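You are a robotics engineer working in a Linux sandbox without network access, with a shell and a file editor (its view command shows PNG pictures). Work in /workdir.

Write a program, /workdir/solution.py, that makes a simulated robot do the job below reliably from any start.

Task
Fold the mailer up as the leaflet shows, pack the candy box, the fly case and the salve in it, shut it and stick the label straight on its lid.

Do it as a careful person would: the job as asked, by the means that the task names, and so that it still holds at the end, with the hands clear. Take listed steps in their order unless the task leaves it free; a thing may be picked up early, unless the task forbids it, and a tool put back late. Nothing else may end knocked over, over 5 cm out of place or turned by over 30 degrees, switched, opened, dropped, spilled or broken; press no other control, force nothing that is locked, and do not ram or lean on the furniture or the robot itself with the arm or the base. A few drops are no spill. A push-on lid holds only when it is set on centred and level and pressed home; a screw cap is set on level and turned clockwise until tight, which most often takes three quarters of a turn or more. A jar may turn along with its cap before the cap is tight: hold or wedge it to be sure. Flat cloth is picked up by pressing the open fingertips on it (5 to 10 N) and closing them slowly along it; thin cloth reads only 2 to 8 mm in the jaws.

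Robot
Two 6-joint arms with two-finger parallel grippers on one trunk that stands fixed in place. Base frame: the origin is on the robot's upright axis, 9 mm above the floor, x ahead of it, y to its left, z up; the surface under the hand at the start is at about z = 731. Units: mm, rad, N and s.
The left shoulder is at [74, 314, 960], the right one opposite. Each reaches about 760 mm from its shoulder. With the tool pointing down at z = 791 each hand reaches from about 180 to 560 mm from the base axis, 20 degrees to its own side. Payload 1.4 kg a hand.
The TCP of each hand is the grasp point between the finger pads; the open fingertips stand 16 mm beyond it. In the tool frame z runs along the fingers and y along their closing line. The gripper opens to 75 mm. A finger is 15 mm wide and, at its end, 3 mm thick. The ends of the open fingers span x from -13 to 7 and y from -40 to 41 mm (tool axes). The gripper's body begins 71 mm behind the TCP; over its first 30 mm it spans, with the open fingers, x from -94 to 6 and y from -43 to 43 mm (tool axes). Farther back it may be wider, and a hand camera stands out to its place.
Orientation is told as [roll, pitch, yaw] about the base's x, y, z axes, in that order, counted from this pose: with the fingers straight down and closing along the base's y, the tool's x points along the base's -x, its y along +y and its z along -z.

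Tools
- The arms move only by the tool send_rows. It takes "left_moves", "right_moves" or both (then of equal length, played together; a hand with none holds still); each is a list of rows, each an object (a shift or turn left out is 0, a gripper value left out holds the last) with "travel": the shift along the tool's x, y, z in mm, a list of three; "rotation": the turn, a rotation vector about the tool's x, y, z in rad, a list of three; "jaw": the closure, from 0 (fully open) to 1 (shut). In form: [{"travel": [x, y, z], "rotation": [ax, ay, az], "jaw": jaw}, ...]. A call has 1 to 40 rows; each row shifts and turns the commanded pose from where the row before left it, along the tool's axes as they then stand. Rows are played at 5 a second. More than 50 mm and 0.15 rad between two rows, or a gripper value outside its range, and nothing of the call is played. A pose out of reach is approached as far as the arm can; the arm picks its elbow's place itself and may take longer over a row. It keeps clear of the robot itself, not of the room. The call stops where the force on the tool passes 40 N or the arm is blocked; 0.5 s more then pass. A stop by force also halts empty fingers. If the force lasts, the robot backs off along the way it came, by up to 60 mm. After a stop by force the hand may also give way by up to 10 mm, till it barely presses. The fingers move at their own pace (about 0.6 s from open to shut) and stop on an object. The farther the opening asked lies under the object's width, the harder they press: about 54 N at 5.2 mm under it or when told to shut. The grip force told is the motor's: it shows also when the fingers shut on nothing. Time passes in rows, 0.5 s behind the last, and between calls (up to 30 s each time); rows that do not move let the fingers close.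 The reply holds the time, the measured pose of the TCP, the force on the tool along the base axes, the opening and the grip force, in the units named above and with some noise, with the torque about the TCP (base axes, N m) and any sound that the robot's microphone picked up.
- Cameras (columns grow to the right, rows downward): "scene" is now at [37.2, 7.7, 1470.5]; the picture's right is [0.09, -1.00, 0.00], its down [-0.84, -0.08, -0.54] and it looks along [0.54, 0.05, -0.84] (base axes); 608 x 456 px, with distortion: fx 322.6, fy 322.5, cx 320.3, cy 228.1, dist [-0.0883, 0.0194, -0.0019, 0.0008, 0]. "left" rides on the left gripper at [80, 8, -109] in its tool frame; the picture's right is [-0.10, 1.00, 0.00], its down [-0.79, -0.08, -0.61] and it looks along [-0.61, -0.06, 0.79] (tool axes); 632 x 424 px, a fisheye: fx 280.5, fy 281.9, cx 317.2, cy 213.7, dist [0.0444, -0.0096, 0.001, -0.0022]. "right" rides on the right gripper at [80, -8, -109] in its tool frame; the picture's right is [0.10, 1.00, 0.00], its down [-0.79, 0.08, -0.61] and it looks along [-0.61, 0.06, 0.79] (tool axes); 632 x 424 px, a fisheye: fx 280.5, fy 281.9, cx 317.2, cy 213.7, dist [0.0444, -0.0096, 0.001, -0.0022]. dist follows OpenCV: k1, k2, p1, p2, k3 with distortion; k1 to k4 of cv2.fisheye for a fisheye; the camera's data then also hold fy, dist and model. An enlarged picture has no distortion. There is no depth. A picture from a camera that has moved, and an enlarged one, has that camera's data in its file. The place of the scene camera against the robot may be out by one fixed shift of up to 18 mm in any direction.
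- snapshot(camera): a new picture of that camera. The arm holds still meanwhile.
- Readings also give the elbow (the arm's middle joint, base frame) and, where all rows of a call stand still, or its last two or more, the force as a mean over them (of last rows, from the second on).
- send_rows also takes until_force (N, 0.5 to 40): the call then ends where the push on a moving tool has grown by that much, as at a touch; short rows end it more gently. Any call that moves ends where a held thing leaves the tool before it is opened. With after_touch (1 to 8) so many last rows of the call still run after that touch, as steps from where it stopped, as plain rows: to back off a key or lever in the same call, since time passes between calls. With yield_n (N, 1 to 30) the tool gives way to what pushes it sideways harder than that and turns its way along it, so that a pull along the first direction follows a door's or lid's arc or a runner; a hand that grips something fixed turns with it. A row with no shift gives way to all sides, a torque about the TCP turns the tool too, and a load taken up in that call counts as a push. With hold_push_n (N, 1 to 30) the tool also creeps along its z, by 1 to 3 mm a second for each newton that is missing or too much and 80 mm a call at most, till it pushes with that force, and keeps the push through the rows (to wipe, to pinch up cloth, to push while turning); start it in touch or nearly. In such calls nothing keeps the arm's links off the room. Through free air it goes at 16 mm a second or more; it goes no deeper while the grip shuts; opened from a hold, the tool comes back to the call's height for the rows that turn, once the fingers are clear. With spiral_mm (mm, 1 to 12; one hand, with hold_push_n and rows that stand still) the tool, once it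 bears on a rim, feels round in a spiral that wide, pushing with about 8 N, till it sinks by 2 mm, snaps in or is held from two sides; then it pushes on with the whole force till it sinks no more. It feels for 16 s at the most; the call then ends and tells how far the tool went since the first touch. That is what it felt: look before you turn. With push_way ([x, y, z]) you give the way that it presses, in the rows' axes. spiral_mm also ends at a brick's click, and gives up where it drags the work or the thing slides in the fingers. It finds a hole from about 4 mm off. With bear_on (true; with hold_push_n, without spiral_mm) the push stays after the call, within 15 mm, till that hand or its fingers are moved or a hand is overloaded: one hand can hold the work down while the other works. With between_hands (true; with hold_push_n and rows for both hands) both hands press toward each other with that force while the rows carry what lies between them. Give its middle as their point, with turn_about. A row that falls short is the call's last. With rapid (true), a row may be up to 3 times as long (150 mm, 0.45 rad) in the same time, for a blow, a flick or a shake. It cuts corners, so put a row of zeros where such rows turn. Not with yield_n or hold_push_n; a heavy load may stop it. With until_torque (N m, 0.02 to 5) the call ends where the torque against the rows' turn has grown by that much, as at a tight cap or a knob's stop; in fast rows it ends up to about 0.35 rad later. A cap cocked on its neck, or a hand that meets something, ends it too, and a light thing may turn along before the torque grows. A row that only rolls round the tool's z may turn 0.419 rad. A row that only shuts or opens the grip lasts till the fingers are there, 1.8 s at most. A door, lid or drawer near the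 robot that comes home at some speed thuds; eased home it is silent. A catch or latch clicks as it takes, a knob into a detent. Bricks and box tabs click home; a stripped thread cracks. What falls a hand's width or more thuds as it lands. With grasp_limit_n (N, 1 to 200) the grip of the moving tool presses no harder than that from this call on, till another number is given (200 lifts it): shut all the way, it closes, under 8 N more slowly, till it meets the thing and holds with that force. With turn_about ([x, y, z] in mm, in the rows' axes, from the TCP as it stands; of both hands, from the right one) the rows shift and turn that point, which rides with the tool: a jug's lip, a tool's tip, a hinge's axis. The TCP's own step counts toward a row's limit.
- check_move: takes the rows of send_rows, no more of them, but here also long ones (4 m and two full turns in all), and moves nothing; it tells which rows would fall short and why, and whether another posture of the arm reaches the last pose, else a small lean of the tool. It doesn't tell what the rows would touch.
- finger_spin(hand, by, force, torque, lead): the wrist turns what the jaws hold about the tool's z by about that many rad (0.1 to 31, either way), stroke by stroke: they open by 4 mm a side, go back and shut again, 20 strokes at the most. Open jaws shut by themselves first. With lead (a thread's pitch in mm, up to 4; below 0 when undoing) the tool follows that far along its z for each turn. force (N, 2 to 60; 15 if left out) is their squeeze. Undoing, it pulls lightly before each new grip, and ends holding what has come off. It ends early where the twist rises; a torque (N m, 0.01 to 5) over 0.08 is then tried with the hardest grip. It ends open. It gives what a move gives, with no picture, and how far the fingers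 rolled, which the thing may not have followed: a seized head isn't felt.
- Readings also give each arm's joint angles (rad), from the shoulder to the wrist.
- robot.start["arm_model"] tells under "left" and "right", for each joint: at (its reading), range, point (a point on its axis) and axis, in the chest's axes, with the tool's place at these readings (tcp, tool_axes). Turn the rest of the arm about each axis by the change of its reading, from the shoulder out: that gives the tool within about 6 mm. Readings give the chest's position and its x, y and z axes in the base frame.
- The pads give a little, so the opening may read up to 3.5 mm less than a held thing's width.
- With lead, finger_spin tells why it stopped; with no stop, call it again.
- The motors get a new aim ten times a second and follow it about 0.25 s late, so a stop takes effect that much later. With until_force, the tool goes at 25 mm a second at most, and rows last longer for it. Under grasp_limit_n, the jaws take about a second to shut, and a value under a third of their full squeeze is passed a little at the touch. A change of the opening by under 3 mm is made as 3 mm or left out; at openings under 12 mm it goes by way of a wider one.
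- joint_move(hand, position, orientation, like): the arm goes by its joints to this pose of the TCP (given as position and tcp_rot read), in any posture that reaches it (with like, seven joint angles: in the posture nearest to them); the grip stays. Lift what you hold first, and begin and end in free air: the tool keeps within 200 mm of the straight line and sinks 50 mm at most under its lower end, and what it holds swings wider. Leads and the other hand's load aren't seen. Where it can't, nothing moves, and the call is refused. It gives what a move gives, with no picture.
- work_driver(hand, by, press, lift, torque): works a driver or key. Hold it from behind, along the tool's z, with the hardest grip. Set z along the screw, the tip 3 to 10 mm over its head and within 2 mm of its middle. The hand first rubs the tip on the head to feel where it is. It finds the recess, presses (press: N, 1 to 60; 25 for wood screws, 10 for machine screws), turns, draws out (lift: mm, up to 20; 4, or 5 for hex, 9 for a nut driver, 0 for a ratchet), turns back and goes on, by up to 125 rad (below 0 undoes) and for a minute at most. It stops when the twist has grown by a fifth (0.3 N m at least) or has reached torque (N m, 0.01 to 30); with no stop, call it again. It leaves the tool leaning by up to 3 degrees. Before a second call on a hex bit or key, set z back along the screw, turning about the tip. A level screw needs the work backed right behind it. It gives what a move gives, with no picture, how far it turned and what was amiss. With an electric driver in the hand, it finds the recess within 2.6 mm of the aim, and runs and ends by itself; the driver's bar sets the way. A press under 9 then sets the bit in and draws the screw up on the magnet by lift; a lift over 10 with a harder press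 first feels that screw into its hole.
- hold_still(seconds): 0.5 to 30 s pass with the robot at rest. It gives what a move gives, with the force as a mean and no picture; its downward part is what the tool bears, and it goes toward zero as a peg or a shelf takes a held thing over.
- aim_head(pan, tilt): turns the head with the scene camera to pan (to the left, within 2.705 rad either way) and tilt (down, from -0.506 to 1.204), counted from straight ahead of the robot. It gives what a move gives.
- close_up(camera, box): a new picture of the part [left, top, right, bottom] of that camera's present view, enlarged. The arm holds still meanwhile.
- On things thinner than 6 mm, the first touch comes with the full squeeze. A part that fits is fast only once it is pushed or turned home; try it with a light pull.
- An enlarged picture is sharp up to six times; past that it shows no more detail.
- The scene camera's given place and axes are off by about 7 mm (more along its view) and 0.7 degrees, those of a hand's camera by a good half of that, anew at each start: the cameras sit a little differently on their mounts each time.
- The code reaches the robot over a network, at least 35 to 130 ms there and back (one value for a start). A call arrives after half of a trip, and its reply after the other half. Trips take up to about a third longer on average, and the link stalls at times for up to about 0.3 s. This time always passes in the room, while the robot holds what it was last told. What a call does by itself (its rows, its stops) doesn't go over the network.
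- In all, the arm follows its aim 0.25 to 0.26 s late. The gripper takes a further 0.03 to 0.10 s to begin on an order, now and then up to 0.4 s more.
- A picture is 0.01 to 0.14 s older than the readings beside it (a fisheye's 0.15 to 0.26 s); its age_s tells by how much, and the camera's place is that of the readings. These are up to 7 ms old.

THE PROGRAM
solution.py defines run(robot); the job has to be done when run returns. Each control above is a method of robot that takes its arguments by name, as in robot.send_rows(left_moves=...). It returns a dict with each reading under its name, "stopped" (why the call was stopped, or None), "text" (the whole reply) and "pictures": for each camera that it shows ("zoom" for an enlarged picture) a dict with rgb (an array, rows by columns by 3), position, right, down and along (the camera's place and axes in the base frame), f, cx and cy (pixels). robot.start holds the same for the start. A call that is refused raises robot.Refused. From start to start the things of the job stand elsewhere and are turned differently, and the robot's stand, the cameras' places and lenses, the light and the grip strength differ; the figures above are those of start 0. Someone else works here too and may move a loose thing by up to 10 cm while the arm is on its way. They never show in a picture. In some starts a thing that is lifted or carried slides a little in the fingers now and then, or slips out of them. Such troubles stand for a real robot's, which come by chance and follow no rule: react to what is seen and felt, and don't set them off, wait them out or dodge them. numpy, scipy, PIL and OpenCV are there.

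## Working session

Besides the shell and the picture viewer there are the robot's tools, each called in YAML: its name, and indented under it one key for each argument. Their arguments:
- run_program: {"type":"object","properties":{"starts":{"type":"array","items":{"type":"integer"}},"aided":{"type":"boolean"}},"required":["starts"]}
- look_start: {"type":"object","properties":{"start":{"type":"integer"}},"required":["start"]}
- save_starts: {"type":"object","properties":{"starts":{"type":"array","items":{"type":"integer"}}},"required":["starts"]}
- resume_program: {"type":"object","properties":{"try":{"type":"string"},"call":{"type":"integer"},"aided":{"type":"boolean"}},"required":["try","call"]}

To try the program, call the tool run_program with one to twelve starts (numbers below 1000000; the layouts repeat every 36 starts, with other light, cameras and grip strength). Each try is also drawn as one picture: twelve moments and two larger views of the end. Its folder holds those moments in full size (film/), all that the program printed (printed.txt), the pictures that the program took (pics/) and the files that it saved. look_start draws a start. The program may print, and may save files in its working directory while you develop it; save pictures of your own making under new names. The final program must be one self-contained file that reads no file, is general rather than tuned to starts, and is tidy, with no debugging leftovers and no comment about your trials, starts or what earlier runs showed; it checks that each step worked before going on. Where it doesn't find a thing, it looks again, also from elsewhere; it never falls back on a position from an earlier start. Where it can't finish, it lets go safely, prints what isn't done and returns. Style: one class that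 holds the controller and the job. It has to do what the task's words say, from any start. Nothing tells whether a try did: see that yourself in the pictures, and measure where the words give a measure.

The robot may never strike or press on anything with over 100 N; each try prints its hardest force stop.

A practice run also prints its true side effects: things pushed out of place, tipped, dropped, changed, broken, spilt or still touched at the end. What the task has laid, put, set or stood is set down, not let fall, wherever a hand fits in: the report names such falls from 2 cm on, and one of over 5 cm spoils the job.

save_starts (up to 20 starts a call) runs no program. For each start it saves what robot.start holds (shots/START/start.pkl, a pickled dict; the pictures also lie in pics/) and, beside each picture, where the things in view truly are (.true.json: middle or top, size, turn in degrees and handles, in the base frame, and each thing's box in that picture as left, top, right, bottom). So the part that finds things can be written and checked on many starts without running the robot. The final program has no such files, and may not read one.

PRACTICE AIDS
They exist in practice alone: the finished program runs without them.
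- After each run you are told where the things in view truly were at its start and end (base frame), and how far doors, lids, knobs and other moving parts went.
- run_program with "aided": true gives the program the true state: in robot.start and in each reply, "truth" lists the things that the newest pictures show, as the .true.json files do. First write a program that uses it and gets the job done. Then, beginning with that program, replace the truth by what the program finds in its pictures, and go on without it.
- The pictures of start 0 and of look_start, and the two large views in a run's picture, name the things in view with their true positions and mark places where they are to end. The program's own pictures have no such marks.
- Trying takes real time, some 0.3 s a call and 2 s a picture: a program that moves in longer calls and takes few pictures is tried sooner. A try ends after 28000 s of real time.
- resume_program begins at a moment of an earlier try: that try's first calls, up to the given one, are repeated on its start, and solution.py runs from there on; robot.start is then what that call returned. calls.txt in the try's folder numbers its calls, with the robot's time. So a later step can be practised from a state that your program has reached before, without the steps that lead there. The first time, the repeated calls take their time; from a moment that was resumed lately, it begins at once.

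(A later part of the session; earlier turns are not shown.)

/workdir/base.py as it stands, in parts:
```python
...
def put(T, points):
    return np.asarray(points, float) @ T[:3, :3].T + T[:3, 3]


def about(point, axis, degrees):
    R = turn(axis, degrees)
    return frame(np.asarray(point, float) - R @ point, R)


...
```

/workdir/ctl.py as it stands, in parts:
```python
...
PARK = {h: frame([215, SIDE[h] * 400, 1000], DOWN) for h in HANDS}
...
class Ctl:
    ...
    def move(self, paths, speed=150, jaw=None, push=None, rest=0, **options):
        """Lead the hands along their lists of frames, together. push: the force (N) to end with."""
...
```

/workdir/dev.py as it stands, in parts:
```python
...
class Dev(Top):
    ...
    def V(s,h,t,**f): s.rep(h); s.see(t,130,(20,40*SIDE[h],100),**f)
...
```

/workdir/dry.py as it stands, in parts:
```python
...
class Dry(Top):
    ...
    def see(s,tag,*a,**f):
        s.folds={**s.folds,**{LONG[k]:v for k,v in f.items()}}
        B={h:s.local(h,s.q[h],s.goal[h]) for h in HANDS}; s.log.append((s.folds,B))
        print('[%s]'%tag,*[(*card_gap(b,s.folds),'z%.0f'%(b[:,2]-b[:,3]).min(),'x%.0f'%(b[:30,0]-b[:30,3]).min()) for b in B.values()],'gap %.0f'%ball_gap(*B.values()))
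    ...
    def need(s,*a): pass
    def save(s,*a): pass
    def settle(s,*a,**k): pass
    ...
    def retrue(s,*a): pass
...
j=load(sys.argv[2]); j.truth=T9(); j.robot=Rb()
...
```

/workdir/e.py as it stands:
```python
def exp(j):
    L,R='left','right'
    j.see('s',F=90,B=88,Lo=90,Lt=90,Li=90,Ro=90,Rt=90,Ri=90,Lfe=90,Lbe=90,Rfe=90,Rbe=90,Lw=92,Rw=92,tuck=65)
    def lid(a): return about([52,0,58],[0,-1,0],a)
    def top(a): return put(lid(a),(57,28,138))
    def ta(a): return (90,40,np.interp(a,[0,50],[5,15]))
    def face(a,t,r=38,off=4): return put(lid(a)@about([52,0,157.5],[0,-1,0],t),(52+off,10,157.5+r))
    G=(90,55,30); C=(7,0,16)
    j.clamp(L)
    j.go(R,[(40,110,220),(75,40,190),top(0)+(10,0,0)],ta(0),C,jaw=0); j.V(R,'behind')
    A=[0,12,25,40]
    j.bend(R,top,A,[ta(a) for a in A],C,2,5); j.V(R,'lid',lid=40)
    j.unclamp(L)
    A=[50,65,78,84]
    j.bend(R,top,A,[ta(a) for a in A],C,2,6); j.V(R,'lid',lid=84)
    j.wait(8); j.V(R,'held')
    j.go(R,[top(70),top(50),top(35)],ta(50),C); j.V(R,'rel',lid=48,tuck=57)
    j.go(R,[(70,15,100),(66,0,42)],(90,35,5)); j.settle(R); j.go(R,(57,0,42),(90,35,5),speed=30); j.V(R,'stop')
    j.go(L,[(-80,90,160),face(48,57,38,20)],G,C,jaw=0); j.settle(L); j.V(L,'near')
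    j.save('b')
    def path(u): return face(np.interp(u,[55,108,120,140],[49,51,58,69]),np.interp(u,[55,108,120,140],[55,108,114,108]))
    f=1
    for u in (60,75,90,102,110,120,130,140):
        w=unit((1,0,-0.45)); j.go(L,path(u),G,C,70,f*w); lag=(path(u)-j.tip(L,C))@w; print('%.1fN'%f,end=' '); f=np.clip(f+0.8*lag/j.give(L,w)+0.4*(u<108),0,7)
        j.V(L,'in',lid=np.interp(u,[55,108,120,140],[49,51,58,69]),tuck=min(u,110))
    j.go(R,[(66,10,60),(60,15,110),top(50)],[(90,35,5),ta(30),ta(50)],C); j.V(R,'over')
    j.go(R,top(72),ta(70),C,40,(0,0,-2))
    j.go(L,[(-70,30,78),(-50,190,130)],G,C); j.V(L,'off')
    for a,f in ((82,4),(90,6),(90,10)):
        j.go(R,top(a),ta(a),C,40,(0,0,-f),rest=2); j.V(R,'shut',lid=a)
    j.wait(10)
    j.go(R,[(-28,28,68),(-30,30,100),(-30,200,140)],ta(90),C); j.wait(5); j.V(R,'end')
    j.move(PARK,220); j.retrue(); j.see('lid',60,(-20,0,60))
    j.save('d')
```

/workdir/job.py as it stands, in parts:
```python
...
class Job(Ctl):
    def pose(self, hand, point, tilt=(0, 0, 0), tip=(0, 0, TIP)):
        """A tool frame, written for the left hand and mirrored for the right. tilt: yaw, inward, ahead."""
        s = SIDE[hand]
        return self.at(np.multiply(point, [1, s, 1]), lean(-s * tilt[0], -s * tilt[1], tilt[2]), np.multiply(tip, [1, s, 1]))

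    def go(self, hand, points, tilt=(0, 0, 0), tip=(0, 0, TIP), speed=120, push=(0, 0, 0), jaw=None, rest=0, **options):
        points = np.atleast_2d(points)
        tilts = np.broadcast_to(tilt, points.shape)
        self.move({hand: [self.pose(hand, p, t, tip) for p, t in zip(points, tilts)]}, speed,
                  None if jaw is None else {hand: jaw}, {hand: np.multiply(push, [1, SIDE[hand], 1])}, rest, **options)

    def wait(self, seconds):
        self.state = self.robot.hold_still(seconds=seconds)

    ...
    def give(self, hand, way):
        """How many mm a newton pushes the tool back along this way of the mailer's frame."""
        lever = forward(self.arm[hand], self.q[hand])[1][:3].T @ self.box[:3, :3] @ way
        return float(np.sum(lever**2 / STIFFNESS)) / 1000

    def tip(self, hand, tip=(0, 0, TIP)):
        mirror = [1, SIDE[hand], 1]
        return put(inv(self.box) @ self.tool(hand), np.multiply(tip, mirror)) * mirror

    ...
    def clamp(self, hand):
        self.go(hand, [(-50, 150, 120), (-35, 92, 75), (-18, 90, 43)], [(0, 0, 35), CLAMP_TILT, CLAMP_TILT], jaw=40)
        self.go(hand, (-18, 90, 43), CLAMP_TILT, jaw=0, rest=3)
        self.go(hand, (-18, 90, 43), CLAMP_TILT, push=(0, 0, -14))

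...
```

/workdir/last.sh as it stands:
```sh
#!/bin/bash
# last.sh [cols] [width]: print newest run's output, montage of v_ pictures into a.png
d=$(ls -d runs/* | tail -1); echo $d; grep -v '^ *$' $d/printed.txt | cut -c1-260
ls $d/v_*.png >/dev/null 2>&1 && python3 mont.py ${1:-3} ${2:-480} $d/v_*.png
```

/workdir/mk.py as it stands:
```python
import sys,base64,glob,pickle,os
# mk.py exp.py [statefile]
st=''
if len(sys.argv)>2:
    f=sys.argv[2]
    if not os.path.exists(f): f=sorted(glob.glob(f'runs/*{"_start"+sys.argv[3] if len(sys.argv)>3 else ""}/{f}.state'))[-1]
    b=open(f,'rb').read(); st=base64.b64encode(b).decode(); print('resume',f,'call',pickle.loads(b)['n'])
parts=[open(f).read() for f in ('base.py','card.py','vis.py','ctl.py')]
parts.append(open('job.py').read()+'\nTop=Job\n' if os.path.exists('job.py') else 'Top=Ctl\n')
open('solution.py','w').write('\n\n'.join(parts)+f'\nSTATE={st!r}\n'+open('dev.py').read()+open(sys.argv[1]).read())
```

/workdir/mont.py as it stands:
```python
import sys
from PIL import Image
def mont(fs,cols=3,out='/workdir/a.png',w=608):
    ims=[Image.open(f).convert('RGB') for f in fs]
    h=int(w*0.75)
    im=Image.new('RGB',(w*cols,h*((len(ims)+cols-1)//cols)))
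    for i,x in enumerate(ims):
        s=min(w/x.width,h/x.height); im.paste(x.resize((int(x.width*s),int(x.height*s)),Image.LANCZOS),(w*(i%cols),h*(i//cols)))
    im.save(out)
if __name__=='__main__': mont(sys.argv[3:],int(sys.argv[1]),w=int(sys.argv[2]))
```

View /workdir/a.png

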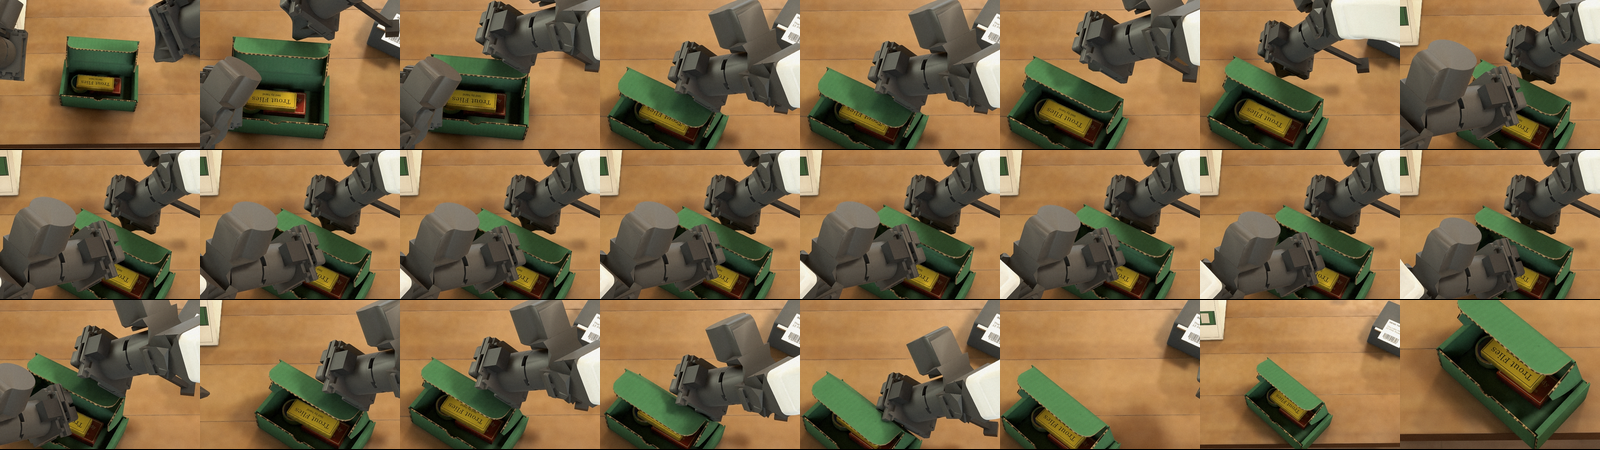

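```bash
cd /workdir; python3 - <<'EOF'
s=open('e.py').read()
a=s.index("    j.clamp(L)"); b=s.index("    j.go(R,[(70,15,100)")
s=s[:a]+'''    def fold(a): return put(lid(a),(54,5,159))
    def tb(a): return (0,5,np.interp(a,[0,50,90],[52,40,30]))
    E=(7,0,-2)
    j.go(R,[fold(0)+(-20,30,70),fold(0)+(8,0,25)],tb(0),E,jaw=0); j.V(R,'above')
    j.go(R,fold(0),tb(0),E,40,(0,0,-3))
    for a,f in ((9,(-1.7,0,-6)),(20,(-1,0,-5)),(32,(-0.4,0,-4.2)),(45,(0,0,-3.3))):
        j.go(R,fold(a),tb(a),E,40,f); j.V(R,'lid',lid=a)
    def mid(a): return put(lid(a),(54,5,140))
    for a,f in ((58,3.5),(72,3.5),(83,4)):
        j.go(R,mid(a),tb(a),C,40,(0,0,-f)); j.V(R,'lid',lid=a)
    j.wait(8); j.V(R,'held'); j.need('lid',70)
    j.go(R,[mid(70),mid(50),mid(30)],tb(50),C); j.V(R,'rel',lid=48,tuck=57)
    j.go(R,(50,90,170),(90,35,5)); j.retrue(); j.save('a')
'''+s[b:]
s=s.replace("    j.go(R,[(66,10,60)","    j.need('tuck',98)\n    j.go(R,[(66,10,60)")
open('e.py','w').write(s)
EOF
python3 dry.py e.py runs/069_start29/a.state | head -16; python3 mk.py e.py runs/069_start29/a.state
```

```text
[s] (108, 'tuck', 33, 'z154', 'x-212') (98, 'tuck', 15, 'z253', 'x-154') gap 214
[above] (108, 'tuck', 33, 'z154', 'x-212') (30, 'tuck', 11, 'z173', 'x-98') gap 88
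[lid] (106, 'tuck', 29, 'z154', 'x-212') (3, 'tuck', 11, 'z151', 'x-125') gap 76
[lid] (106, 'tuck', 25, 'z154', 'x-212') (7, 'tuck', 11, 'z153', 'x-142') gap 73
[lid] (108, 'tuck', 15, 'z154', 'x-212') (10, 'tuck', 11, 'z152', 'x-159') gap 70
[lid] (108, 'lid', 15, 'z154', 'x-212') (11, 'lid', 11, 'z142', 'x-175') gap 69
[lid] (111, 'lid', 15, 'z154', 'x-212') (13, 'lid', 11, 'z128', 'x-182') gap 71
[lid] (121, 'lid', 15, 'z154', 'x-212') (18, 'lid', 11, 'z111', 'x-187') gap 75
[lid] (132, 'lid', 11, 'z154', 'x-212') (21, 'lid', 11, 'z96', 'x-188') gap 81
[held] (132, 'lid', 11, 'z154', 'x-212') (21, 'lid', 11, 'z96', 'x-188') gap 81
[rel] (108, 'lid', 15, 'z154', 'x-212') (31, 'lid', 11, 'z156', 'x-154') gap 73
[stop] (108, 'lid', 15, 'z154', 'x-212') (1, 'lid', 11, 'z65', 'x3') gap 146
[near] (37, 'tuck', 11, 'z116', 'x-188') (1, 'lid', 11, 'z65', 'x3') gap 72
1.0N [in] (22, 'tuck', 11, 'z96', 'x-184') (1, 'lid', 11, 'z65', 'x3') gap 68
1.4N [in] (24, 'tuck', 11, 'z86', 'x-181') (1, 'lid', 11, 'z65', 'x3') gap 66
1.8N [in] (23, 'tuck', 11, 'z77', 'x-175') (1, 'lid', 11, 'z65', 'x3') gap 61
resume runs/069_start29/a.state call 635
```

resume_program:
  try: "069_start29"
  call: 635
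  aided: true

```text
start 29: the program ran to its end; ended at 901 s after 21 calls; force stops 0; side effects: gift mailer lid is still touched; picture: runs/071_start29/film.png
truly, at the start (base frame, mm): mailer middle [408.0, -18.0, 734.0], turned -73.0 degrees; candy box middle [336.0, 391.0, 741.0], turned 1.0 degrees; mailer inside top [412.0, -16.0, 735.0], turned -73.0 degrees; fly case middle [482.0, 298.0, 741.0], turned -116.0 degrees; salve middle [434.0, 437.0, 741.0], turned -89.0 degrees; label middle [574.0, -238.0, 807.0], turned -118.0 degrees; mailer left inner wall middle [354.0, 161.0, 734.0], turned to -0.0 degrees (shut 90.0, open 0.0); mailer left wall top middle [363.0, 131.0, 734.0], turned to -0.0 degrees (shut 90.0, open 0.0); mailer left outer wall middle [372.0, 100.0, 734.0], turned to -0.0 degrees (shut 90.0, open 0.0); mailer left front ear middle [300.0, 67.0, 734.0], turned to -0.0 degrees (shut 90.0, open 0.0); mailer left back ear middle [451.0, 113.0, 734.0], turned to 0.0 degrees (shut 90.0, open 0.0); mailer left lid wing middle [531.0, 128.0, 734.0], turned to 0.0 degrees (shut 90.0, open 0.0); mailer right front ear middle [365.0, -148.0, 734.0], turned to -0.0 degrees (shut 90.0, open 0.0); mailer right inner wall middle [462.0, -196.0, 734.0], turned to -0.0 degrees (shut 90.0, open 0.0); mailer right wall top middle [453.0, -166.0, 734.0], turned to -0.0 degrees (shut 90.0, open 0.0); mailer front wall middle [331.0, -41.0, 734.0], turned to 0.0 degrees (shut 90.0, open 0.0)
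truly, at the end (base frame, mm): mailer middle [370.0, 4.0, 734.0], turned -99.0 degrees; candy box middle [388.0, -16.0, 744.0], turned -100.0 degrees; mailer inside top [374.0, 3.0, 735.0], turned -99.0 degrees; fly case middle [391.0, 12.0, 761.0], turned 80.0 degrees; salve middle [400.0, 51.0, 744.0], turned 141.0 degrees; label middle [574.0, -238.0, 807.0], turned -118.0 degrees; mailer lid middle [392.0, 0.0, 833.0], turned to 33.4 degrees (shut 90.0, open 0.0); mailer back wall middle [420.0, -4.0, 763.0], turned to 91.3 degrees (shut 90.0, open 0.0); mailer tuck flap middle [339.0, 9.0, 869.0], turned to 64.2 degrees (shut 90.0, open 0.0); mailer right lid wing middle [362.0, -77.0, 821.0], turned to 93.7 degrees (shut 90.0, open 0.0); mailer left lid wing middle [387.0, 83.0, 821.0], turned to 92.6 degrees (shut 90.0, open 0.0); mailer right wall top middle [356.0, -85.0, 792.0], turned to 84.8 degrees (shut 90.0, open 0.0); mailer left wall top middle [384.0, 93.0, 792.0], turned to 86.0 degrees (shut 90.0, open 0.0); mailer front wall middle [319.0, 12.0, 762.0], turned to 89.5 degrees (shut 90.0, open 0.0); mailer right inner wall middle [357.0, -82.0, 764.0], turned to 94.4 degrees (shut 90.0, open 0.0); mailer right outer wall middle [356.0, -89.0, 763.0], turned to 89.5 degrees (shut 90.0, open 0.0)
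truly, parts that move: mailer left inner wall turns from 90 (shut) to 0 (open) degrees: -0 at the start, -0 to 93.3 on the way, 93.3 at the end; mailer left wall top turns from 90 (shut) to 0 (open) degrees: -0 at the start, -0 to 86 on the way, 86 at the end; mailer left outer wall turns from 90 (shut) to 0 (open) degrees: -0 at the start, -0 to 89.5 on the way, 89.5 at the end; mailer left front ear turns from 90 (shut) to 0 (open) degrees: -0 at the start, -0 to 89.4 on the way, 89.4 at the end; mailer left back ear turns from 90 (shut) to 0 (open) degrees: 0 at the start, 0 to 0 on the way, 0 at the end; mailer left lid wing turns from 90 (shut) to 0 (open) degrees: 0 at the start, 0 to 92.6 on the way, 92.6 at the end; mailer right front ear turns from 90 (shut) to 0 (open) degrees: -0 at the start, -0 to -0 on the way, -0 at the end; mailer right inner wall turns from 90 (shut) to 0 (open) degrees: -0 at the start, -0 to 94.4 on the way, 94.4 at the end
```

```bash
cd /workdir && ./last.sh 8 200
```

```text
runs/071_start29
[s] 878 
 R 79,4,177 err -1,-0,-2 F -3,3,1 w 0.0 g45 [above] 881 
 R 54,8,153 err -3,3,1 F 3,-1,8 w 0.0 g46 [lid] 883 B=91 lid=10
 R 38,8,148 err 1,3,1 F 4,-1,6 w 0.0 g46 [lid] 885 lid=19
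 R 16,9,133 err -2,5,-4 F 2,-1,2 w 0.0 g46 [lid] 886 lid=32
 R 4,8,124 err 5,3,2 F 5,-2,3 w 0.0 g46 [lid] 888 lid=41 x=418
 R -7,10,107 err 4,5,-0 F 1,0,4 w 0.0 g46 [lid] 889 lid=38 x=393 yaw=-7
 R -13,9,94 err 7,4,4 F 1,-0,5 w 0.0 g46 [lid] 891 lid=36 x=374 y=3 yaw=-9
 R -9,9,83 err 14,4,9 F -2,3,6 w 0.0 g46 [lid] 892 lid=34 x=370
 R -10,7,82 err 13,2,8 F -2,2,5 w 0.0 g46 [held] 901 
Trouble('lid bad') [('exp', 905), ('need', 885)]
[err] 901 
```

View /workdir/a.png

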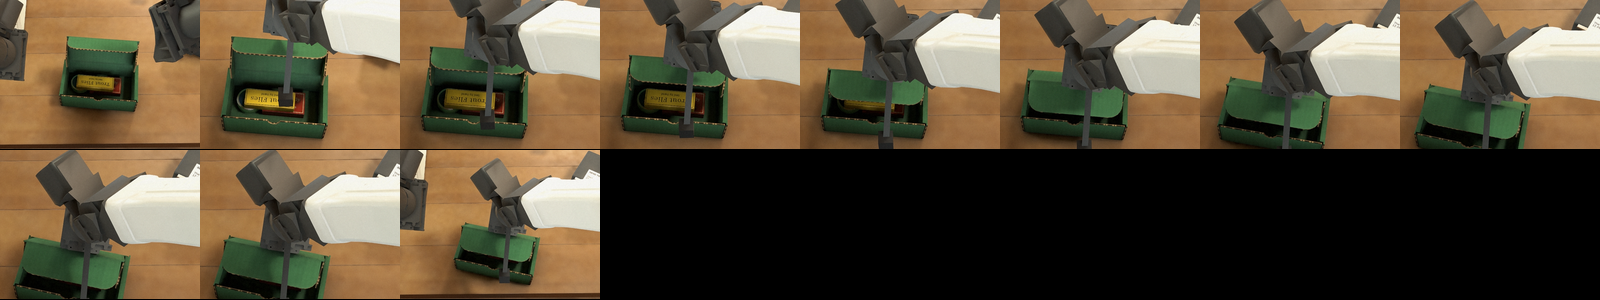

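```bash
cd /workdir; python3 - <<'EOF'
s=open('e.py').read()
s=s.replace("[0,50,90],[52,40,30]","[0,30],[52,56]").replace("((58,3.5),(72,3.5),(83,4))","((58,3),(70,3))").replace("(54,5,140)","(54,5,141)").replace("j.need('lid',70)","j.need('lid',60)").replace("[mid(70),mid(50),mid(30)]","[mid(55),fold(40),fold(25)]").replace("lid=48,tuck=57","lid=39,tuck=65")
s=s.replace("face(48,57,38,20)","face(39,65,36,20)").replace("r=38,off=4","r=36,off=4").replace("np.interp(u,[55,108,120,140],[49,51,58,69])","np.interp(u,[60,80,108,120,140],[40,50,51,58,69])").replace("(60,75,90,102","(66,78,90,102")
open('e.py','w').write(s)
EOF
python3 dry.py e.py runs/069_start29/a.state | grep -B1 reach; python3 mk.py e.py runs/069_start29/a.state
```

```text
resume runs/069_start29/a.state call 635
```

resume_program:
  try: "069_start29"
  call: 635
  aided: true

```text
start 29: the program ran to its end; ended at 926 s after 48 calls; force stops 0; side effects: gift mailer lid is still touched; gift mailer flap is still touched; gift mailer back is still touched; picture: runs/072_start29/film.png
truly, at the start (base frame, mm): mailer middle [408.0, -18.0, 734.0], turned -73.0 degrees; candy box middle [336.0, 391.0, 741.0], turned 1.0 degrees; mailer inside top [412.0, -16.0, 735.0], turned -73.0 degrees; fly case middle [482.0, 298.0, 741.0], turned -116.0 degrees; salve middle [434.0, 437.0, 741.0], turned -89.0 degrees; label middle [574.0, -238.0, 807.0], turned -118.0 degrees; mailer left inner wall middle [354.0, 161.0, 734.0], turned to -0.0 degrees (shut 90.0, open 0.0); mailer left wall top middle [363.0, 131.0, 734.0], turned to -0.0 degrees (shut 90.0, open 0.0); mailer left outer wall middle [372.0, 100.0, 734.0], turned to -0.0 degrees (shut 90.0, open 0.0); mailer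 left front ear middle [300.0, 67.0, 734.0], turned to -0.0 degrees (shut 90.0, open 0.0); mailer left back ear middle [451.0, 113.0, 734.0], turned to 0.0 degrees (shut 90.0, open 0.0); mailer left lid wing middle [531.0, 128.0, 734.0], turned to 0.0 degrees (shut 90.0, open 0.0); mailer right front ear middle [365.0, -148.0, 734.0], turned to -0.0 degrees (shut 90.0, open 0.0); mailer right inner wall middle [462.0, -196.0, 734.0], turned to -0.0 degrees (shut 90.0, open 0.0); mailer right wall top middle [453.0, -166.0, 734.0], turned to -0.0 degrees (shut 90.0, open 0.0); mailer front wall middle [331.0, -41.0, 734.0], turned to 0.0 degrees (shut 90.0, open 0.0)
truly, at the end (base frame, mm): mailer middle [430.0, 3.0, 734.0], turned -93.0 degrees; candy box middle [440.0, -14.0, 744.0], turned -94.0 degrees; mailer inside top [434.0, 3.0, 735.0], turned -93.0 degrees; fly case middle [438.0, 14.0, 761.0], turned 86.0 degrees; salve middle [445.0, 53.0, 744.0], turned 147.0 degrees; label middle [574.0, -238.0, 807.0], turned -118.0 degrees; mailer back wall middle [481.0, 0.0, 763.0], turned to 91.1 degrees (shut 90.0, open 0.0); mailer tuck flap middle [366.0, 6.0, 779.0], turned to 58.4 degrees (shut 90.0, open 0.0); mailer front wall middle [378.0, 6.0, 762.0], turned to 90.2 degrees (shut 90.0, open 0.0); mailer lid middle [430.0, 3.0, 796.0], turned to 84.4 degrees (shut 90.0, open 0.0); mailer right lid wing middle [424.0, -78.0, 775.0], turned to 93.7 degrees (shut 90.0, open 0.0); mailer left lid wing middle [433.0, 84.0, 775.0], turned to 92.6 degrees (shut 90.0, open 0.0); mailer right inner wall middle [425.0, -83.0, 764.0], turned to 94.4 degrees (shut 90.0, open 0.0); mailer left front ear middle [406.0, 94.0, 761.0], turned to 89.4 degrees (shut 90.0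, open 0.0); mailer right wall top middle [425.0, -87.0, 792.0], turned to 84.8 degrees (shut 90.0, open 0.0); mailer left wall top middle [435.0, 93.0, 792.0], turned to 86.0 degrees (shut 90.0, open 0.0)
truly, parts that move: mailer left inner wall turns from 90 (shut) to 0 (open) degrees: -0 at the start, -0 to 93.3 on the way, 93.3 at the end; mailer left wall top turns from 90 (shut) to 0 (open) degrees: -0 at the start, -0 to 86 on the way, 86 at the end; mailer left outer wall turns from 90 (shut) to 0 (open) degrees: -0 at the start, -0 to 89.5 on the way, 89.5 at the end; mailer left front ear turns from 90 (shut) to 0 (open) degrees: -0 at the start, -0 to 89.4 on the way, 89.4 at the end; mailer left back ear turns from 90 (shut) to 0 (open) degrees: 0 at the start, 0 to 0 on the way, 0 at the end; mailer left lid wing turns from 90 (shut) to 0 (open) degrees: 0 at the start, 0 to 92.6 on the way, 92.6 at the end; mailer right front ear turns from 90 (shut) to 0 (open) degrees: -0 at the start, -0 to 89.4 on the way, 89.4 at the end; mailer right inner wall turns from 90 (shut) to 0 (open) degrees: -0 at the start, -0 to 94.4 on the way, 94.4 at the end
```

```bash
cd /workdir && ./last.sh 8 200
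```

```text
runs/072_start29
[s] 878 
 R 80,4,177 err -1,-1,-1 F -4,4,1 w 0.0 g45 [above] 881 
 R 55,7,156 err -1,2,3 F 3,-1,8 w 0.0 g46 [lid] 883 B=91 lid=10
 R 40,8,151 err 2,4,2 F 4,-1,6 w 0.0 g46 [lid] 885 lid=18
 R 18,6,141 err -1,2,1 F 1,-1,5 w 0.0 g46 [lid] 886 lid=31
 R 2,10,127 err 1,5,0 F 2,-1,2 w 0.0 g46 [lid] 888 lid=43
 R -11,10,108 err 2,5,-2 F 1,0,3 w 0.0 g46 [lid] 889 lid=57
 R -19,10,93 err 3,5,-1 F 2,-0,4 w 0.0 g46 [lid] 891 lid=71
 R -20,10,92 err 1,4,-2 F 2,-1,4 w 0.0 g46 [held] 900 
 R 14,7,154 err -1,2,-2 F -4,4,-1 w 0.0 g46 [rel] 902 lid=42
[true] 906 
SAVED a call 657
 R 60,1,40 err 3,1,-2 F 3,-2,-1 w 0.0 g46 [stop] 909 x=419
 L -52,6,150 err -2,0,-1 F -0,0,-2 w 0.0 g46 [near] 916 
SAVED b call 666
1.0N  L -48,5,130 err 3,-1,1 F -0,-0,3 w 0.0 g46 [in] 917 
0.7N  L -48,6,116 err 6,-0,5 F 0,1,3 w 0.0 g46 [in] 919 lid=54
0.1N  L -54,2,102 err -4,-4,0 F -4,2,2 w 0.0 g46 [in] 920 lid=62
1.5N  L -43,-1,104 err 2,-7,7 F -2,-0,4 w 0.0 g47 [in] 921 lid=67 x=422
2.3N  L -43,-1,97 err -1,-7,5 F -5,0,3 w 0.0 g46 [in] 922 lid=70 x=425
3.0N  L -41,0,87 err 0,-6,5 F -2,-0,3 w 0.0 g46 [in] 923 lid=77 x=429 y=3
3.6N  L -42,6,76 err 3,-0,4 F -2,2,4 w 0.0 g46 [in] 924 lid=83 tuck=63
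3.2N  L -42,-1,75 err 5,-7,11 F -1,-0,4 w 0.0 g46 [in] 925 tuck=58
Trouble('tuck bad') [('exp', 916), ('need', 885)]
[err] 925 
```

View /workdir/a.png

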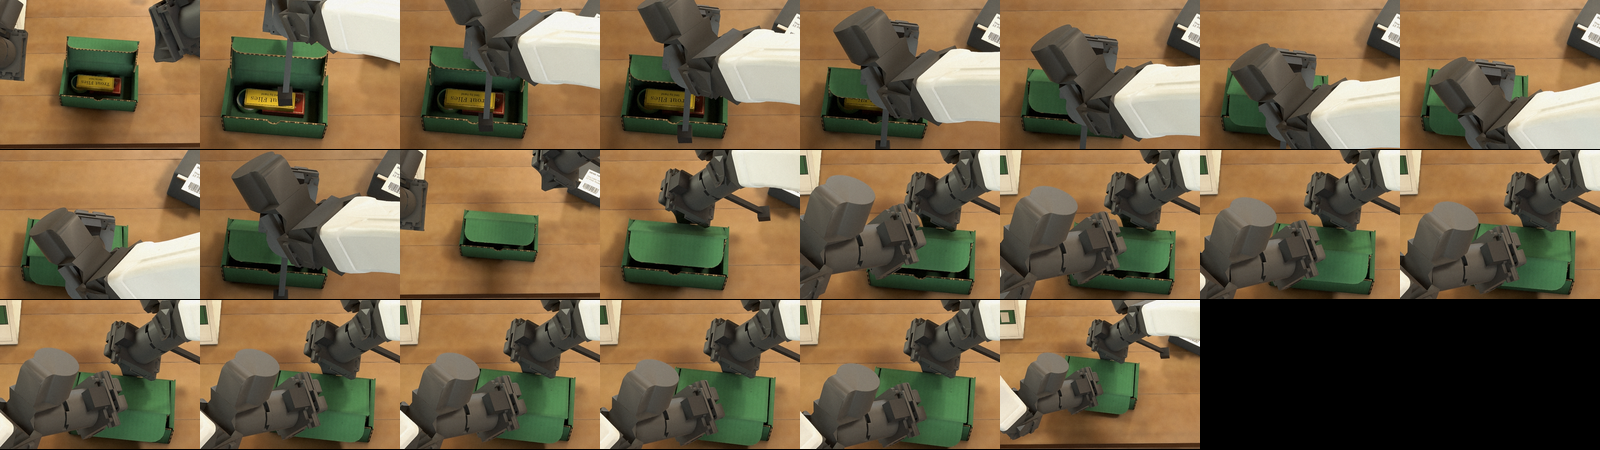

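```bash
cd /workdir; cat > e.py <<'EOF'
def exp(j):
    L,R='left','right'
    j.see('s',F=90,B=90,Lo=90,Lt=90,Li=90,Ro=90,Rt=90,Ri=90,Lfe=90,Lbe=90,Rfe=90,Rbe=90,Lw=92,Rw=92,tuck=65,lid=42)
    def lid(a): return about([52,0,58],[0,-1,0],a)
    S=(90,40,5)
    j.go(R,[(72,15,100),(68,0,42)],S,jaw=0); j.settle(R); j.go(R,(59,0,42),S,speed=30); j.V(R,'stop')
    def N(jaw): return (7,-jaw/2,16)
    G=(130,45,0)
    j.go(L,[(-70,90,170),(-72,15,125)],G,N(75),jaw=75); j.settle(L); j.V(L,'near')
    j.go(L,(-82,15,77),G,N(75),50,(0,0,-1)); j.V(L,'on',lid=55)
    j.save('b')
    f=2
    for x in (-68,-57,-48,-44,-44):
        z=np.interp(x,[-80,-44],[76,69])
        j.move({L:j.pose(L,(x,15,z),G,N(75))},50,push={L:(f,0,-1),R:(min(0,1-f),0,0)})
        a,b=j.tip(L,N(75)),j.tip(R); lag=x-a[0]+b[0]-59; print('%.1fN'%f,a,b,end=' ')
        f=np.clip(f+0.8*lag/(j.give(L,(1,0,0))+j.give(R,(1,0,0))),0,6); j.V(L,'in',lid=np.interp(x,[-80,-44],[56,45]),tuck=np.interp(x,[-75,-44],[65,105]))
    for yaw,jaw,g in ((120,62,1),(100,45,0.7)):
        j.move({L:j.pose(L,(-44,15,68),(yaw,45,0),N(jaw))},60,{L:jaw},push={L:(f*g,0,-2.5),R:(min(0,1-f*g),0,0)}); j.V(L,'down',lid=70)
    j.move({L:j.pose(L,(-52,15,68),(90,45,0),N(30))},60,{L:30},push={L:(0,0,-3),R:(0,0,0)}); j.V(L,'down',lid=80)
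    j.need('tuck',85)
    j.go(L,(-28,15,60),(90,45,-3),(7,15,16),40,(0,0,-8)); j.V(L,'shut',lid=90)
    j.go(R,[(70,10,50),(65,30,110),(30,190,140)],S)
    j.wait(10)
    j.go(L,[(-28,15,68),(-30,30,100),(-30,200,140)],(90,45,0),(7,15,16)); j.wait(5); j.V(L,'end')
    j.move(PARK,220); j.retrue(); j.see('lid',60,(-20,0,60))
    j.save('d')
EOF
python3 dry.py e.py runs/072_start29/a.state | cut -c1-200; python3 mk.py e.py runs/072_start29/a.state
```

```text
[s] (106, 'lid', 15, 'z154', 'x-211') (87, 'lid', 11, 'z192', 'x-3') gap 200
[stop] (106, 'lid', 15, 'z154', 'x-211') (-2, 'lid', 24, 'z63', 'x5') gap 154
[near] (40, 'tuck', 11, 'z164', 'x-123') (-2, 'lid', 24, 'z63', 'x5') gap 48
[on] (14, 'tuck', 11, 'z116', 'x-134') (3, 'lid', 11, 'z63', 'x5') gap 41
2.0N [-68.    15.    73.67] [59.  0. 42.] [in] (3, 'tuck', 11, 'z113', 'x-118') (2, 'lid', 11, 'z63', 'x4') gap 28
2.0N [-57.    15.    71.53] [59.  0. 42.] [in] (-5, 'tuck', 11, 'z111', 'x-107') (2, 'lid', 11, 'z63', 'x4') gap 21
2.0N [-48.    15.    69.78] [59.  0. 42.] [in] (-10, 'tuck', 11, 'z109', 'x-98') (2, 'lid', 11, 'z63', 'x4') gap 16
2.0N [-44.  15.  69.] [59.  0. 42.] [in] (-8, 'tuck', 12, 'z109', 'x-94') (0, 'lid', 24, 'z63', 'x4') gap 14
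2.0N [-44.  15.  69.] [59.  0. 42.] [in] (-8, 'tuck', 12, 'z109', 'x-94') (0, 'lid', 24, 'z63', 'x4') gap 15
[down] (14, 'lid', 11, 'z102', 'x-90') (3, 'lid', 11, 'z63', 'x4') gap 15
   gap 9 reach 0
[down] (7, 'lid', 11, 'z90', 'x-78') (4, 'back', 11, 'z63', 'x4') gap 10
[down] (16, 'lid', 11, 'z86', 'x-84') (4, 'back', 11, 'z63', 'x5') gap 14
   gap 8 reach 0
[shut] (23, 'lid', 11, 'z78', 'x-85') (4, 'back', 11, 'z63', 'x5') gap 8
[end] (152, 'left outer', 15, 'z159', 'x-91') (142, 'right outer', 15, 'z161', 'x-24') gap 359
[lid] (385, 'left outer', 33, 'z262', 'x-336') (386, 'right outer', 36, 'z262', 'x-320') gap 464
time 27.8
resume runs/072_start29/a.state call 657
```

```bash
cd /workdir && python3 - <<'EOF'
s=open('e.py').read()
s=s.replace("S=(90,40,5)","S=(90,52,0)")
l="    j.go(R,[(70,10,50),(65,30,110),(30,190,140)],S)\n"
s=s.replace(l,"").replace("    j.need('tuck',85)\n",l+"    j.need('tuck',85)\n")
open('e.py','w').write(s)
EOF
python3 dry.py e.py runs/072_start29/a.state | cut -c1-200 | tail -12; python3 mk.py e.py runs/072_start29/a.state
```

```text
2.0N [-68.    15.    73.67] [59.  0. 42.] [in] (3, 'tuck', 11, 'z113', 'x-118') (1, 'back', 11, 'z37', 'x12') gap 55
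2.0N [-57.    15.    71.53] [59.  0. 42.] [in] (-5, 'tuck', 11, 'z111', 'x-107') (1, 'back', 11, 'z37', 'x12') gap 49
2.0N [-48.    15.    69.78] [59.  0. 42.] [in] (-10, 'tuck', 11, 'z109', 'x-98') (-1, 'lid', 24, 'z37', 'x12') gap 44
2.0N [-44.  15.  69.] [59.  0. 42.] [in] (-8, 'tuck', 12, 'z109', 'x-94') (-2, 'lid', 24, 'z37', 'x12') gap 41
2.0N [-44.  15.  69.] [59.  0. 42.] [in] (-8, 'tuck', 12, 'z109', 'x-94') (-2, 'lid', 24, 'z37', 'x12') gap 41
[down] (14, 'lid', 11, 'z102', 'x-90') (1, 'back', 11, 'z37', 'x12') gap 42
[down] (7, 'lid', 11, 'z90', 'x-78') (1, 'back', 11, 'z37', 'x12') gap 33
[down] (16, 'lid', 11, 'z86', 'x-84') (2, 'back', 11, 'z37', 'x13') gap 33
[shut] (23, 'lid', 11, 'z78', 'x-85') (147, 'right outer', 15, 'z135', 'x-16') gap 196
[end] (152, 'left outer', 15, 'z159', 'x-91') (147, 'right outer', 15, 'z135', 'x-16') gap 384
[lid] (385, 'left outer', 33, 'z262', 'x-336') (386, 'right outer', 36, 'z262', 'x-320') gap 464
time 27.8
resume runs/072_start29/a.state call 657
```

resume_program:
  try: "072_start29"
  call: 657
  aided: true

```text
start 29: the program ran to its end; ended at 936 s after 33 calls; force stops 0; side effects: gift mailer lid is still touched; gift mailer flap is still touched; picture: runs/073_start29/film.png
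truly, at the start (base frame, mm): mailer middle [408.0, -18.0, 734.0], turned -73.0 degrees; candy box middle [336.0, 391.0, 741.0], turned 1.0 degrees; mailer inside top [412.0, -16.0, 735.0], turned -73.0 degrees; fly case middle [482.0, 298.0, 741.0], turned -116.0 degrees; salve middle [434.0, 437.0, 741.0], turned -89.0 degrees; label middle [574.0, -238.0, 807.0], turned -118.0 degrees; mailer left inner wall middle [354.0, 161.0, 734.0], turned to -0.0 degrees (shut 90.0, open 0.0); mailer left wall top middle [363.0, 131.0, 734.0], turned to -0.0 degrees (shut 90.0, open 0.0); mailer left outer wall middle [372.0, 100.0, 734.0], turned to -0.0 degrees (shut 90.0, open 0.0); mailer left front ear middle [300.0, 67.0, 734.0], turned to -0.0 degrees (shut 90.0, open 0.0); mailer left back ear middle [451.0, 113.0, 734.0], turned to 0.0 degrees (shut 90.0, open 0.0); mailer left lid wing middle [531.0, 128.0, 734.0], turned to 0.0 degrees (shut 90.0, open 0.0); mailer right front ear middle [365.0, -148.0, 734.0], turned to -0.0 degrees (shut 90.0, open 0.0); mailer right inner wall middle [462.0, -196.0, 734.0], turned to -0.0 degrees (shut 90.0, open 0.0); mailer right wall top middle [453.0, -166.0, 734.0], turned to -0.0 degrees (shut 90.0, open 0.0); mailer front wall middle [331.0, -41.0, 734.0], turned to 0.0 degrees (shut 90.0, open 0.0)
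truly, at the end (base frame, mm): mailer middle [428.0, -12.0, 745.0], turned -93.0 degrees; candy box middle [440.0, -27.0, 757.0], turned -91.0 degrees; mailer inside top [432.0, -12.0, 747.0], turned -93.0 degrees; fly case middle [437.0, 3.0, 770.0], turned 90.0 degrees; salve middle [441.0, 42.0, 748.0], turned 151.0 degrees; label middle [574.0, -238.0, 807.0], turned -118.0 degrees; mailer lid middle [465.0, -1.0, 850.0], turned to 14.5 degrees (shut 90.0, open 0.0); mailer tuck flap middle [426.0, 7.0, 897.0], turned to 75.4 degrees (shut 90.0, open 0.0); mailer left lid wing middle [449.0, 80.0, 835.0], turned to 92.5 degrees (shut 90.0, open 0.0); mailer right lid wing middle [440.0, -81.0, 855.0], turned to 93.7 degrees (shut 90.0, open 0.0); mailer back wall middle [479.0, -12.0, 774.0], turned to 91.2 degrees (shut 90.0, open 0.0); mailer left wall top middle [433.0, 84.0, 792.0], turned to 85.8 degrees (shut 90.0, open 0.0); mailer front wall middle [376.0, -6.0, 774.0], turned to 89.5 degrees (shut 90.0, open 0.0); mailer right wall top middle [423.0, -95.0, 814.0], turned to 84.7 degrees (shut 90.0, open 0.0); mailer left inner wall middle [433.0, 77.0, 765.0], turned to 93.5 degrees (shut 90.0, open 0.0); mailer left outer wall middle [433.0, 84.0, 763.0], turned to 89.5 degrees (shut 90.0, open 0.0)
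truly, parts that move: mailer left inner wall turns from 90 (shut) to 0 (open) degrees: -0 at the start, -0 to 93.5 on the way, 93.5 at the end; mailer left wall top turns from 90 (shut) to 0 (open) degrees: -0 at the start, -0 to 86 on the way, 85.8 at the end; mailer left outer wall turns from 90 (shut) to 0 (open) degrees: -0 at the start, -0 to 89.5 on the way, 89.5 at the end; mailer left front ear turns from 90 (shut) to 0 (open) degrees: -0 at the start, -0 to 89.4 on the way, 89.4 at the end; mailer left back ear turns from 90 (shut) to 0 (open) degrees: 0 at the start, 0 to 0 on the way, 0 at the end; mailer left lid wing turns from 90 (shut) to 0 (open) degrees: 0 at the start, 0 to 92.6 on the way, 92.5 at the end; mailer right front ear turns from 90 (shut) to 0 (open) degrees: -0 at the start, -0 to 89.4 on the way, 89.4 at the end; mailer right inner wall turns from 90 (shut) to 0 (open) degrees: -0 at the start, -0 to 94.6 on the way, 94.6 at the end
```

```bash
cd /workdir && ./last.sh 6 260
```

```text
runs/073_start29
[s] 906 
 R 61,1,42 err 2,1,-0 F 7,-1,-2 w 0.0 g46 [stop] 912 x=420
 L -48,-5,145 err -0,0,-1 F -2,-0,-1 w 74.9 g0 [near] 920 
 L -55,-4,98 err 3,1,0 F 1,1,3 w 74.9 g0 [on] 922 lid=54
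SAVED b call 672
2.0N [-69.3  17.   75.4] [64.2  0.6 42.9]  L -45,-4,96 err -1,2,2 F -5,2,2 w 74.9 g0 [in] 923 lid=50 tuck=76 x=422
2.4N [-57.2  15.7  71.8] [60.2 -2.4 44.4]  L -33,-5,93 err 0,1,0 F -5,1,1 w 74.9 g1 [in] 925 lid=47 tuck=88 x=424 yaw=-5
2.5N [-46.3  17.1  68.5] [63.6  0.2 44.3]  L -22,-4,89 err 2,2,-1 F -2,0,1 w 74.9 g1 [in] 926 lid=45 tuck=96
2.6N [-44.1  19.1  65.8] [63.6 -1.  45.8]  L -19,-2,86 err 0,4,-4 F -4,2,1 w 74.9 g0 [in] 927 tuck=97 y=3 yaw=-8
2.9N [-39.8  19.5  67.1] [61.7 -1.1 45.1]  L -15,-1,88 err 4,5,-2 F -3,0,1 w 74.9 g0 [in] 928 lid=41
 L 3,-2,94 err 24,-2,10 F -0,-1,2 w 52.6 g1 [down] 930 lid=27 tuck=80 x=419 y=6 yaw=-19
 L 16,-5,106 err 39,-12,31 F -4,3,10 w 48.6 g36 [down] 931 lid=20 tuck=74 x=427 y=-2 z=738 yaw=-12 tilt=3
 L 19,-4,115 err 56,-14,42 F 1,2,11 w 48.6 g58 [down] 932 lid=16 y=-9 z=743 yaw=-5 tilt=6
Trouble('tuck bad') [('exp', 908), ('need', 885)]
[err] 935 lid=14 y=-12 z=745 yaw=-3
```

View /workdir/a.png

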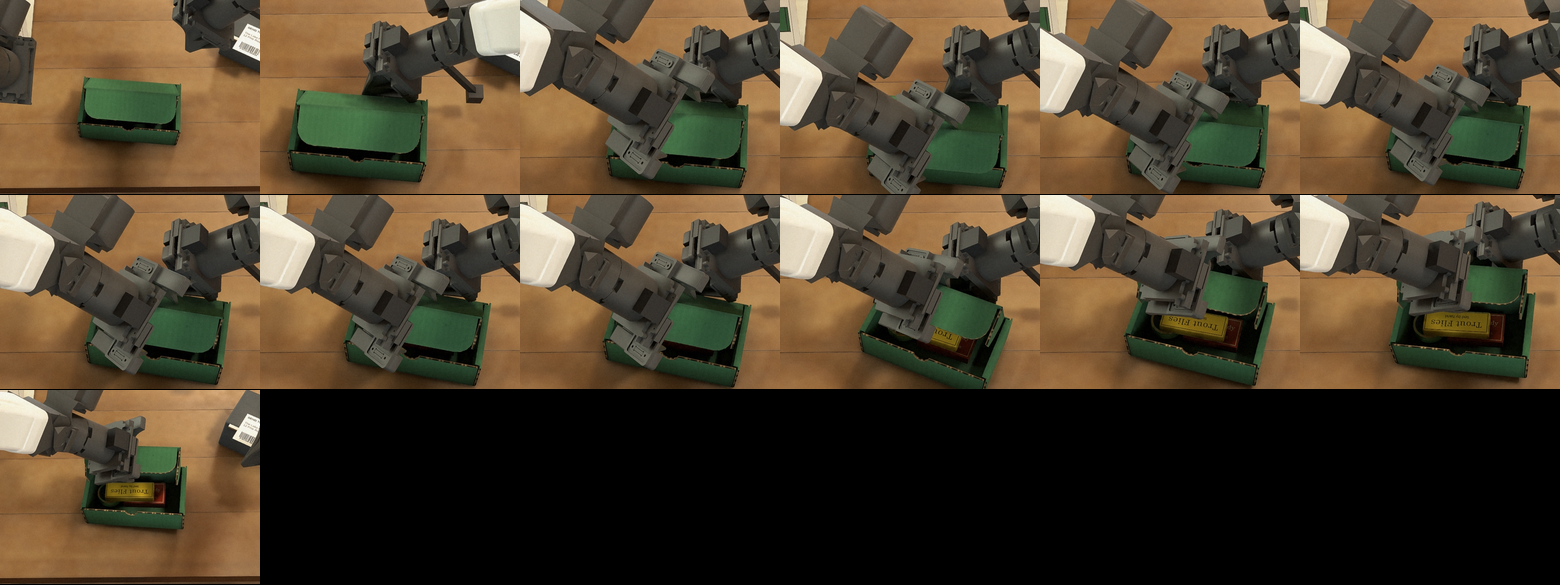

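```bash
cd /workdir; cat > e.py <<'EOF'
def exp(j):
    L,R='left','right'
    j.see('s',F=90,B=90,Lo=90,Lt=90,Li=90,Ro=90,Rt=90,Ri=90,Lfe=90,Lbe=90,Rfe=90,Rbe=90,Lw=92,Rw=92,tuck=65)
    def lid(a): return about([52,0,58],[0,-1,0],a)
    def fold(a): return put(lid(a),(54,5,159))
    def tb(a): return (0,5,np.interp(a,[0,30],[52,56]))
    E=(7,0,-2)
    j.go(R,[fold(0)+(-20,30,70),fold(0)+(8,0,25)],tb(0),E,jaw=0)
    j.go(R,fold(0),tb(0),E,40,(0,0,-3))
    for a,f in ((9,(-1.7,0,-6)),(20,(-1,0,-5)),(32,(-0.4,0,-4.2)),(41,(0,0,-3.6))):
        j.go(R,fold(a),tb(a),E,40,f)
    j.V(R,'lid',lid=a)
    j.go(R,[fold(25),fold(10)+(0,0,10),(50,90,190)],[tb(30),tb(0),(60,35,15)],E); j.retrue(); j.V(R,'rel',lid=18); j.save('a')
    S=(90,52,0)
    j.go(R,[(80,15,110),(68,-8,42)],S,jaw=0); j.settle(R); j.go(R,(60,-8,42),S,speed=30); j.V(R,'stop')
    def N(jaw): return (7,-jaw/2,16)
    def fork(a,t,up=0):
        near=put(lid(a)@about([52,0,157.5],[0,-1,0],t),(54,12,157.5+40)); d=put(lid(a),(54,12,138))-near
        w=d[2]/np.sin(np.radians(45)); jaw=np.hypot(d[0],w)
        return near+(0,0,up),(90+np.degrees(np.arctan2(w,d[0])),45,0),N(jaw)
    def to(a,t,fl,fr=0,up=0,speed=70):
        p,tilt,tip=fork(a,t,up); j.move({L:j.pose(L,p,tilt,tip)},speed,{L:-2*tip[1]},{L:fl,R:(-fr,0,0)}); return p-j.tip(L,tip)
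    j.go(L,(-40,110,220),(60,35,10))
    to(20,65,(0,0,0),up=25,speed=120); j.settle(L); j.V(L,'near')
    for a,t,f in ((22,65,(0,0,-0.5)),(36,68,(0,0,-1.5)),(47,75,(1,0,-2))):
        print(to(a,t,f),end=' '); j.V(L,'on',lid=a,tuck=t)
    j.save('b')
    f=1.8
    for a,t in ((50,87),(50,98),(51,108),(54,112),(66,110)):
        e=to(a,t,(f,0,-2),max(0,f-1.2)); b=j.tip(R)[0]-62; lag=e[0]+max(b,0); print('%.1fN'%f,e,'%.0f'%b,end=' ')
        f=np.clip(f+0.8*lag/(j.give(L,(1,0,0))+j.give(R,(1,0,0))),0,5); j.V(L,'in',lid=a,tuck=t)
    j.move({L:j.pose(L,(-20,-10,78),(105,45,0),(7,22,16)),R:j.pose(R,(75,30,60),S)},60,{L:44},{L:(0,0,-4)}); j.V(L,'down',lid=76)
    j.go(R,[(65,50,110),(30,190,140)],S)
    j.need('tuck',85)
    j.go(L,(-28,0,60),(85,35,0),(7,22,16),40,(0,0,-8)); j.V(L,'shut',lid=90)
    j.wait(10)
    j.go(L,[(-28,0,68),(-30,30,100),(-30,200,140)],(85,35,0),(7,22,16)); j.wait(5); j.V(L,'end')
    j.move(PARK,220); j.retrue(); j.see('lid',60,(-20,0,60))
    j.save('d')
EOF
python3 dry.py e.py runs/069_start29/a.state | cut -c1-200; python3 mk.py e.py runs/069_start29/a.state
```

```text
[s] (107, 'tuck', 33, 'z154', 'x-212') (97, 'tuck', 15, 'z253', 'x-154') gap 214
[lid] (107, 'lid', 15, 'z154', 'x-212') (11, 'lid', 11, 'z114', 'x-174') gap 78
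[rel] (106, 'tuck', 25, 'z154', 'x-212') (56, 'lid', 11, 'z202', 'x-38') gap 193
[stop] (106, 'tuck', 25, 'z154', 'x-212') (-11, 'lid', 28, 'z37', 'x14') gap 174
[near] (37, 'tuck', 11, 'z193', 'x-62') (-11, 'lid', 28, 'z37', 'x14') gap 36
[-0. -0. -0.] [on] (14, 'tuck', 11, 'z167', 'x-62') (-13, 'lid', 28, 'z37', 'x14') gap 21
[-0. -0.  0.] [on] (13, 'lid', 11, 'z147', 'x-63') (-8, 'lid', 24, 'z37', 'x14') gap 28
[-0. -0. -0.] [on] (10, 'lid', 11, 'z130', 'x-88') (2, 'back', 11, 'z37', 'x14') gap 46
1.8N [-0. -0.  0.] -2 [in] (5, 'lid', 11, 'z125', 'x-102') (1, 'back', 11, 'z37', 'x13') gap 50
1.8N [-0. -0.  0.] -2 [in] (2, 'lid', 11, 'z122', 'x-106') (1, 'back', 11, 'z37', 'x13') gap 47
1.8N [0. 0. 0.] -2 [in] (-1, 'lid', 11, 'z118', 'x-108') (1, 'back', 11, 'z37', 'x13') gap 45
1.8N [-0.  0.  0.] -2 [in] (-3, 'lid', 11, 'z113', 'x-110') (1, 'back', 11, 'z37', 'x13') gap 45
1.8N [-0.  0.  0.] -2 [in] (-5, 'lid', 11, 'z95', 'x-117') (1, 'back', 11, 'z37', 'x13') gap 48
[down] (13, 'lid', 11, 'z94', 'x-103') (26, 'back', 11, 'z55', 'x29') gap 65
[shut] (26, 'front', 11, 'z85', 'x-96') (147, 'right outer', 15, 'z135', 'x-16') gap 161
[end] (146, 'left outer', 15, 'z168', 'x-97') (147, 'right outer', 15, 'z135', 'x-16') gap 364
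[lid] (386, 'left outer', 33, 'z262', 'x-337') (386, 'right outer', 36, 'z262', 'x-321') gap 464
time 40.6
resume runs/069_start29/a.state call 635
```

```bash
cd /workdir && python3 - <<'EOF'
s=open('e.py').read()
s=s.replace("j.go(R,[(80,15,110),(68,-8,42)],S,jaw=0); j.settle(R); j.go(R,(60,-8,42),S,speed=30); j.V(R,'stop')","j.go(R,[(70,130,130),(72,110,70)],S,jaw=0)")
s=s.replace("    j.save('b')\n","    j.go(R,(68,-8,42),S); j.go(R,(60,-8,42),S,speed=30); j.V(R,'stop')\n    j.save('b')\n")
open('e.py','w').write(s)
EOF
python3 dry.py e.py runs/069_start29/a.state | grep -B1 reach; python3 mk.py e.py runs/069_start29/a.state
```

```text
resume runs/069_start29/a.state call 635
```

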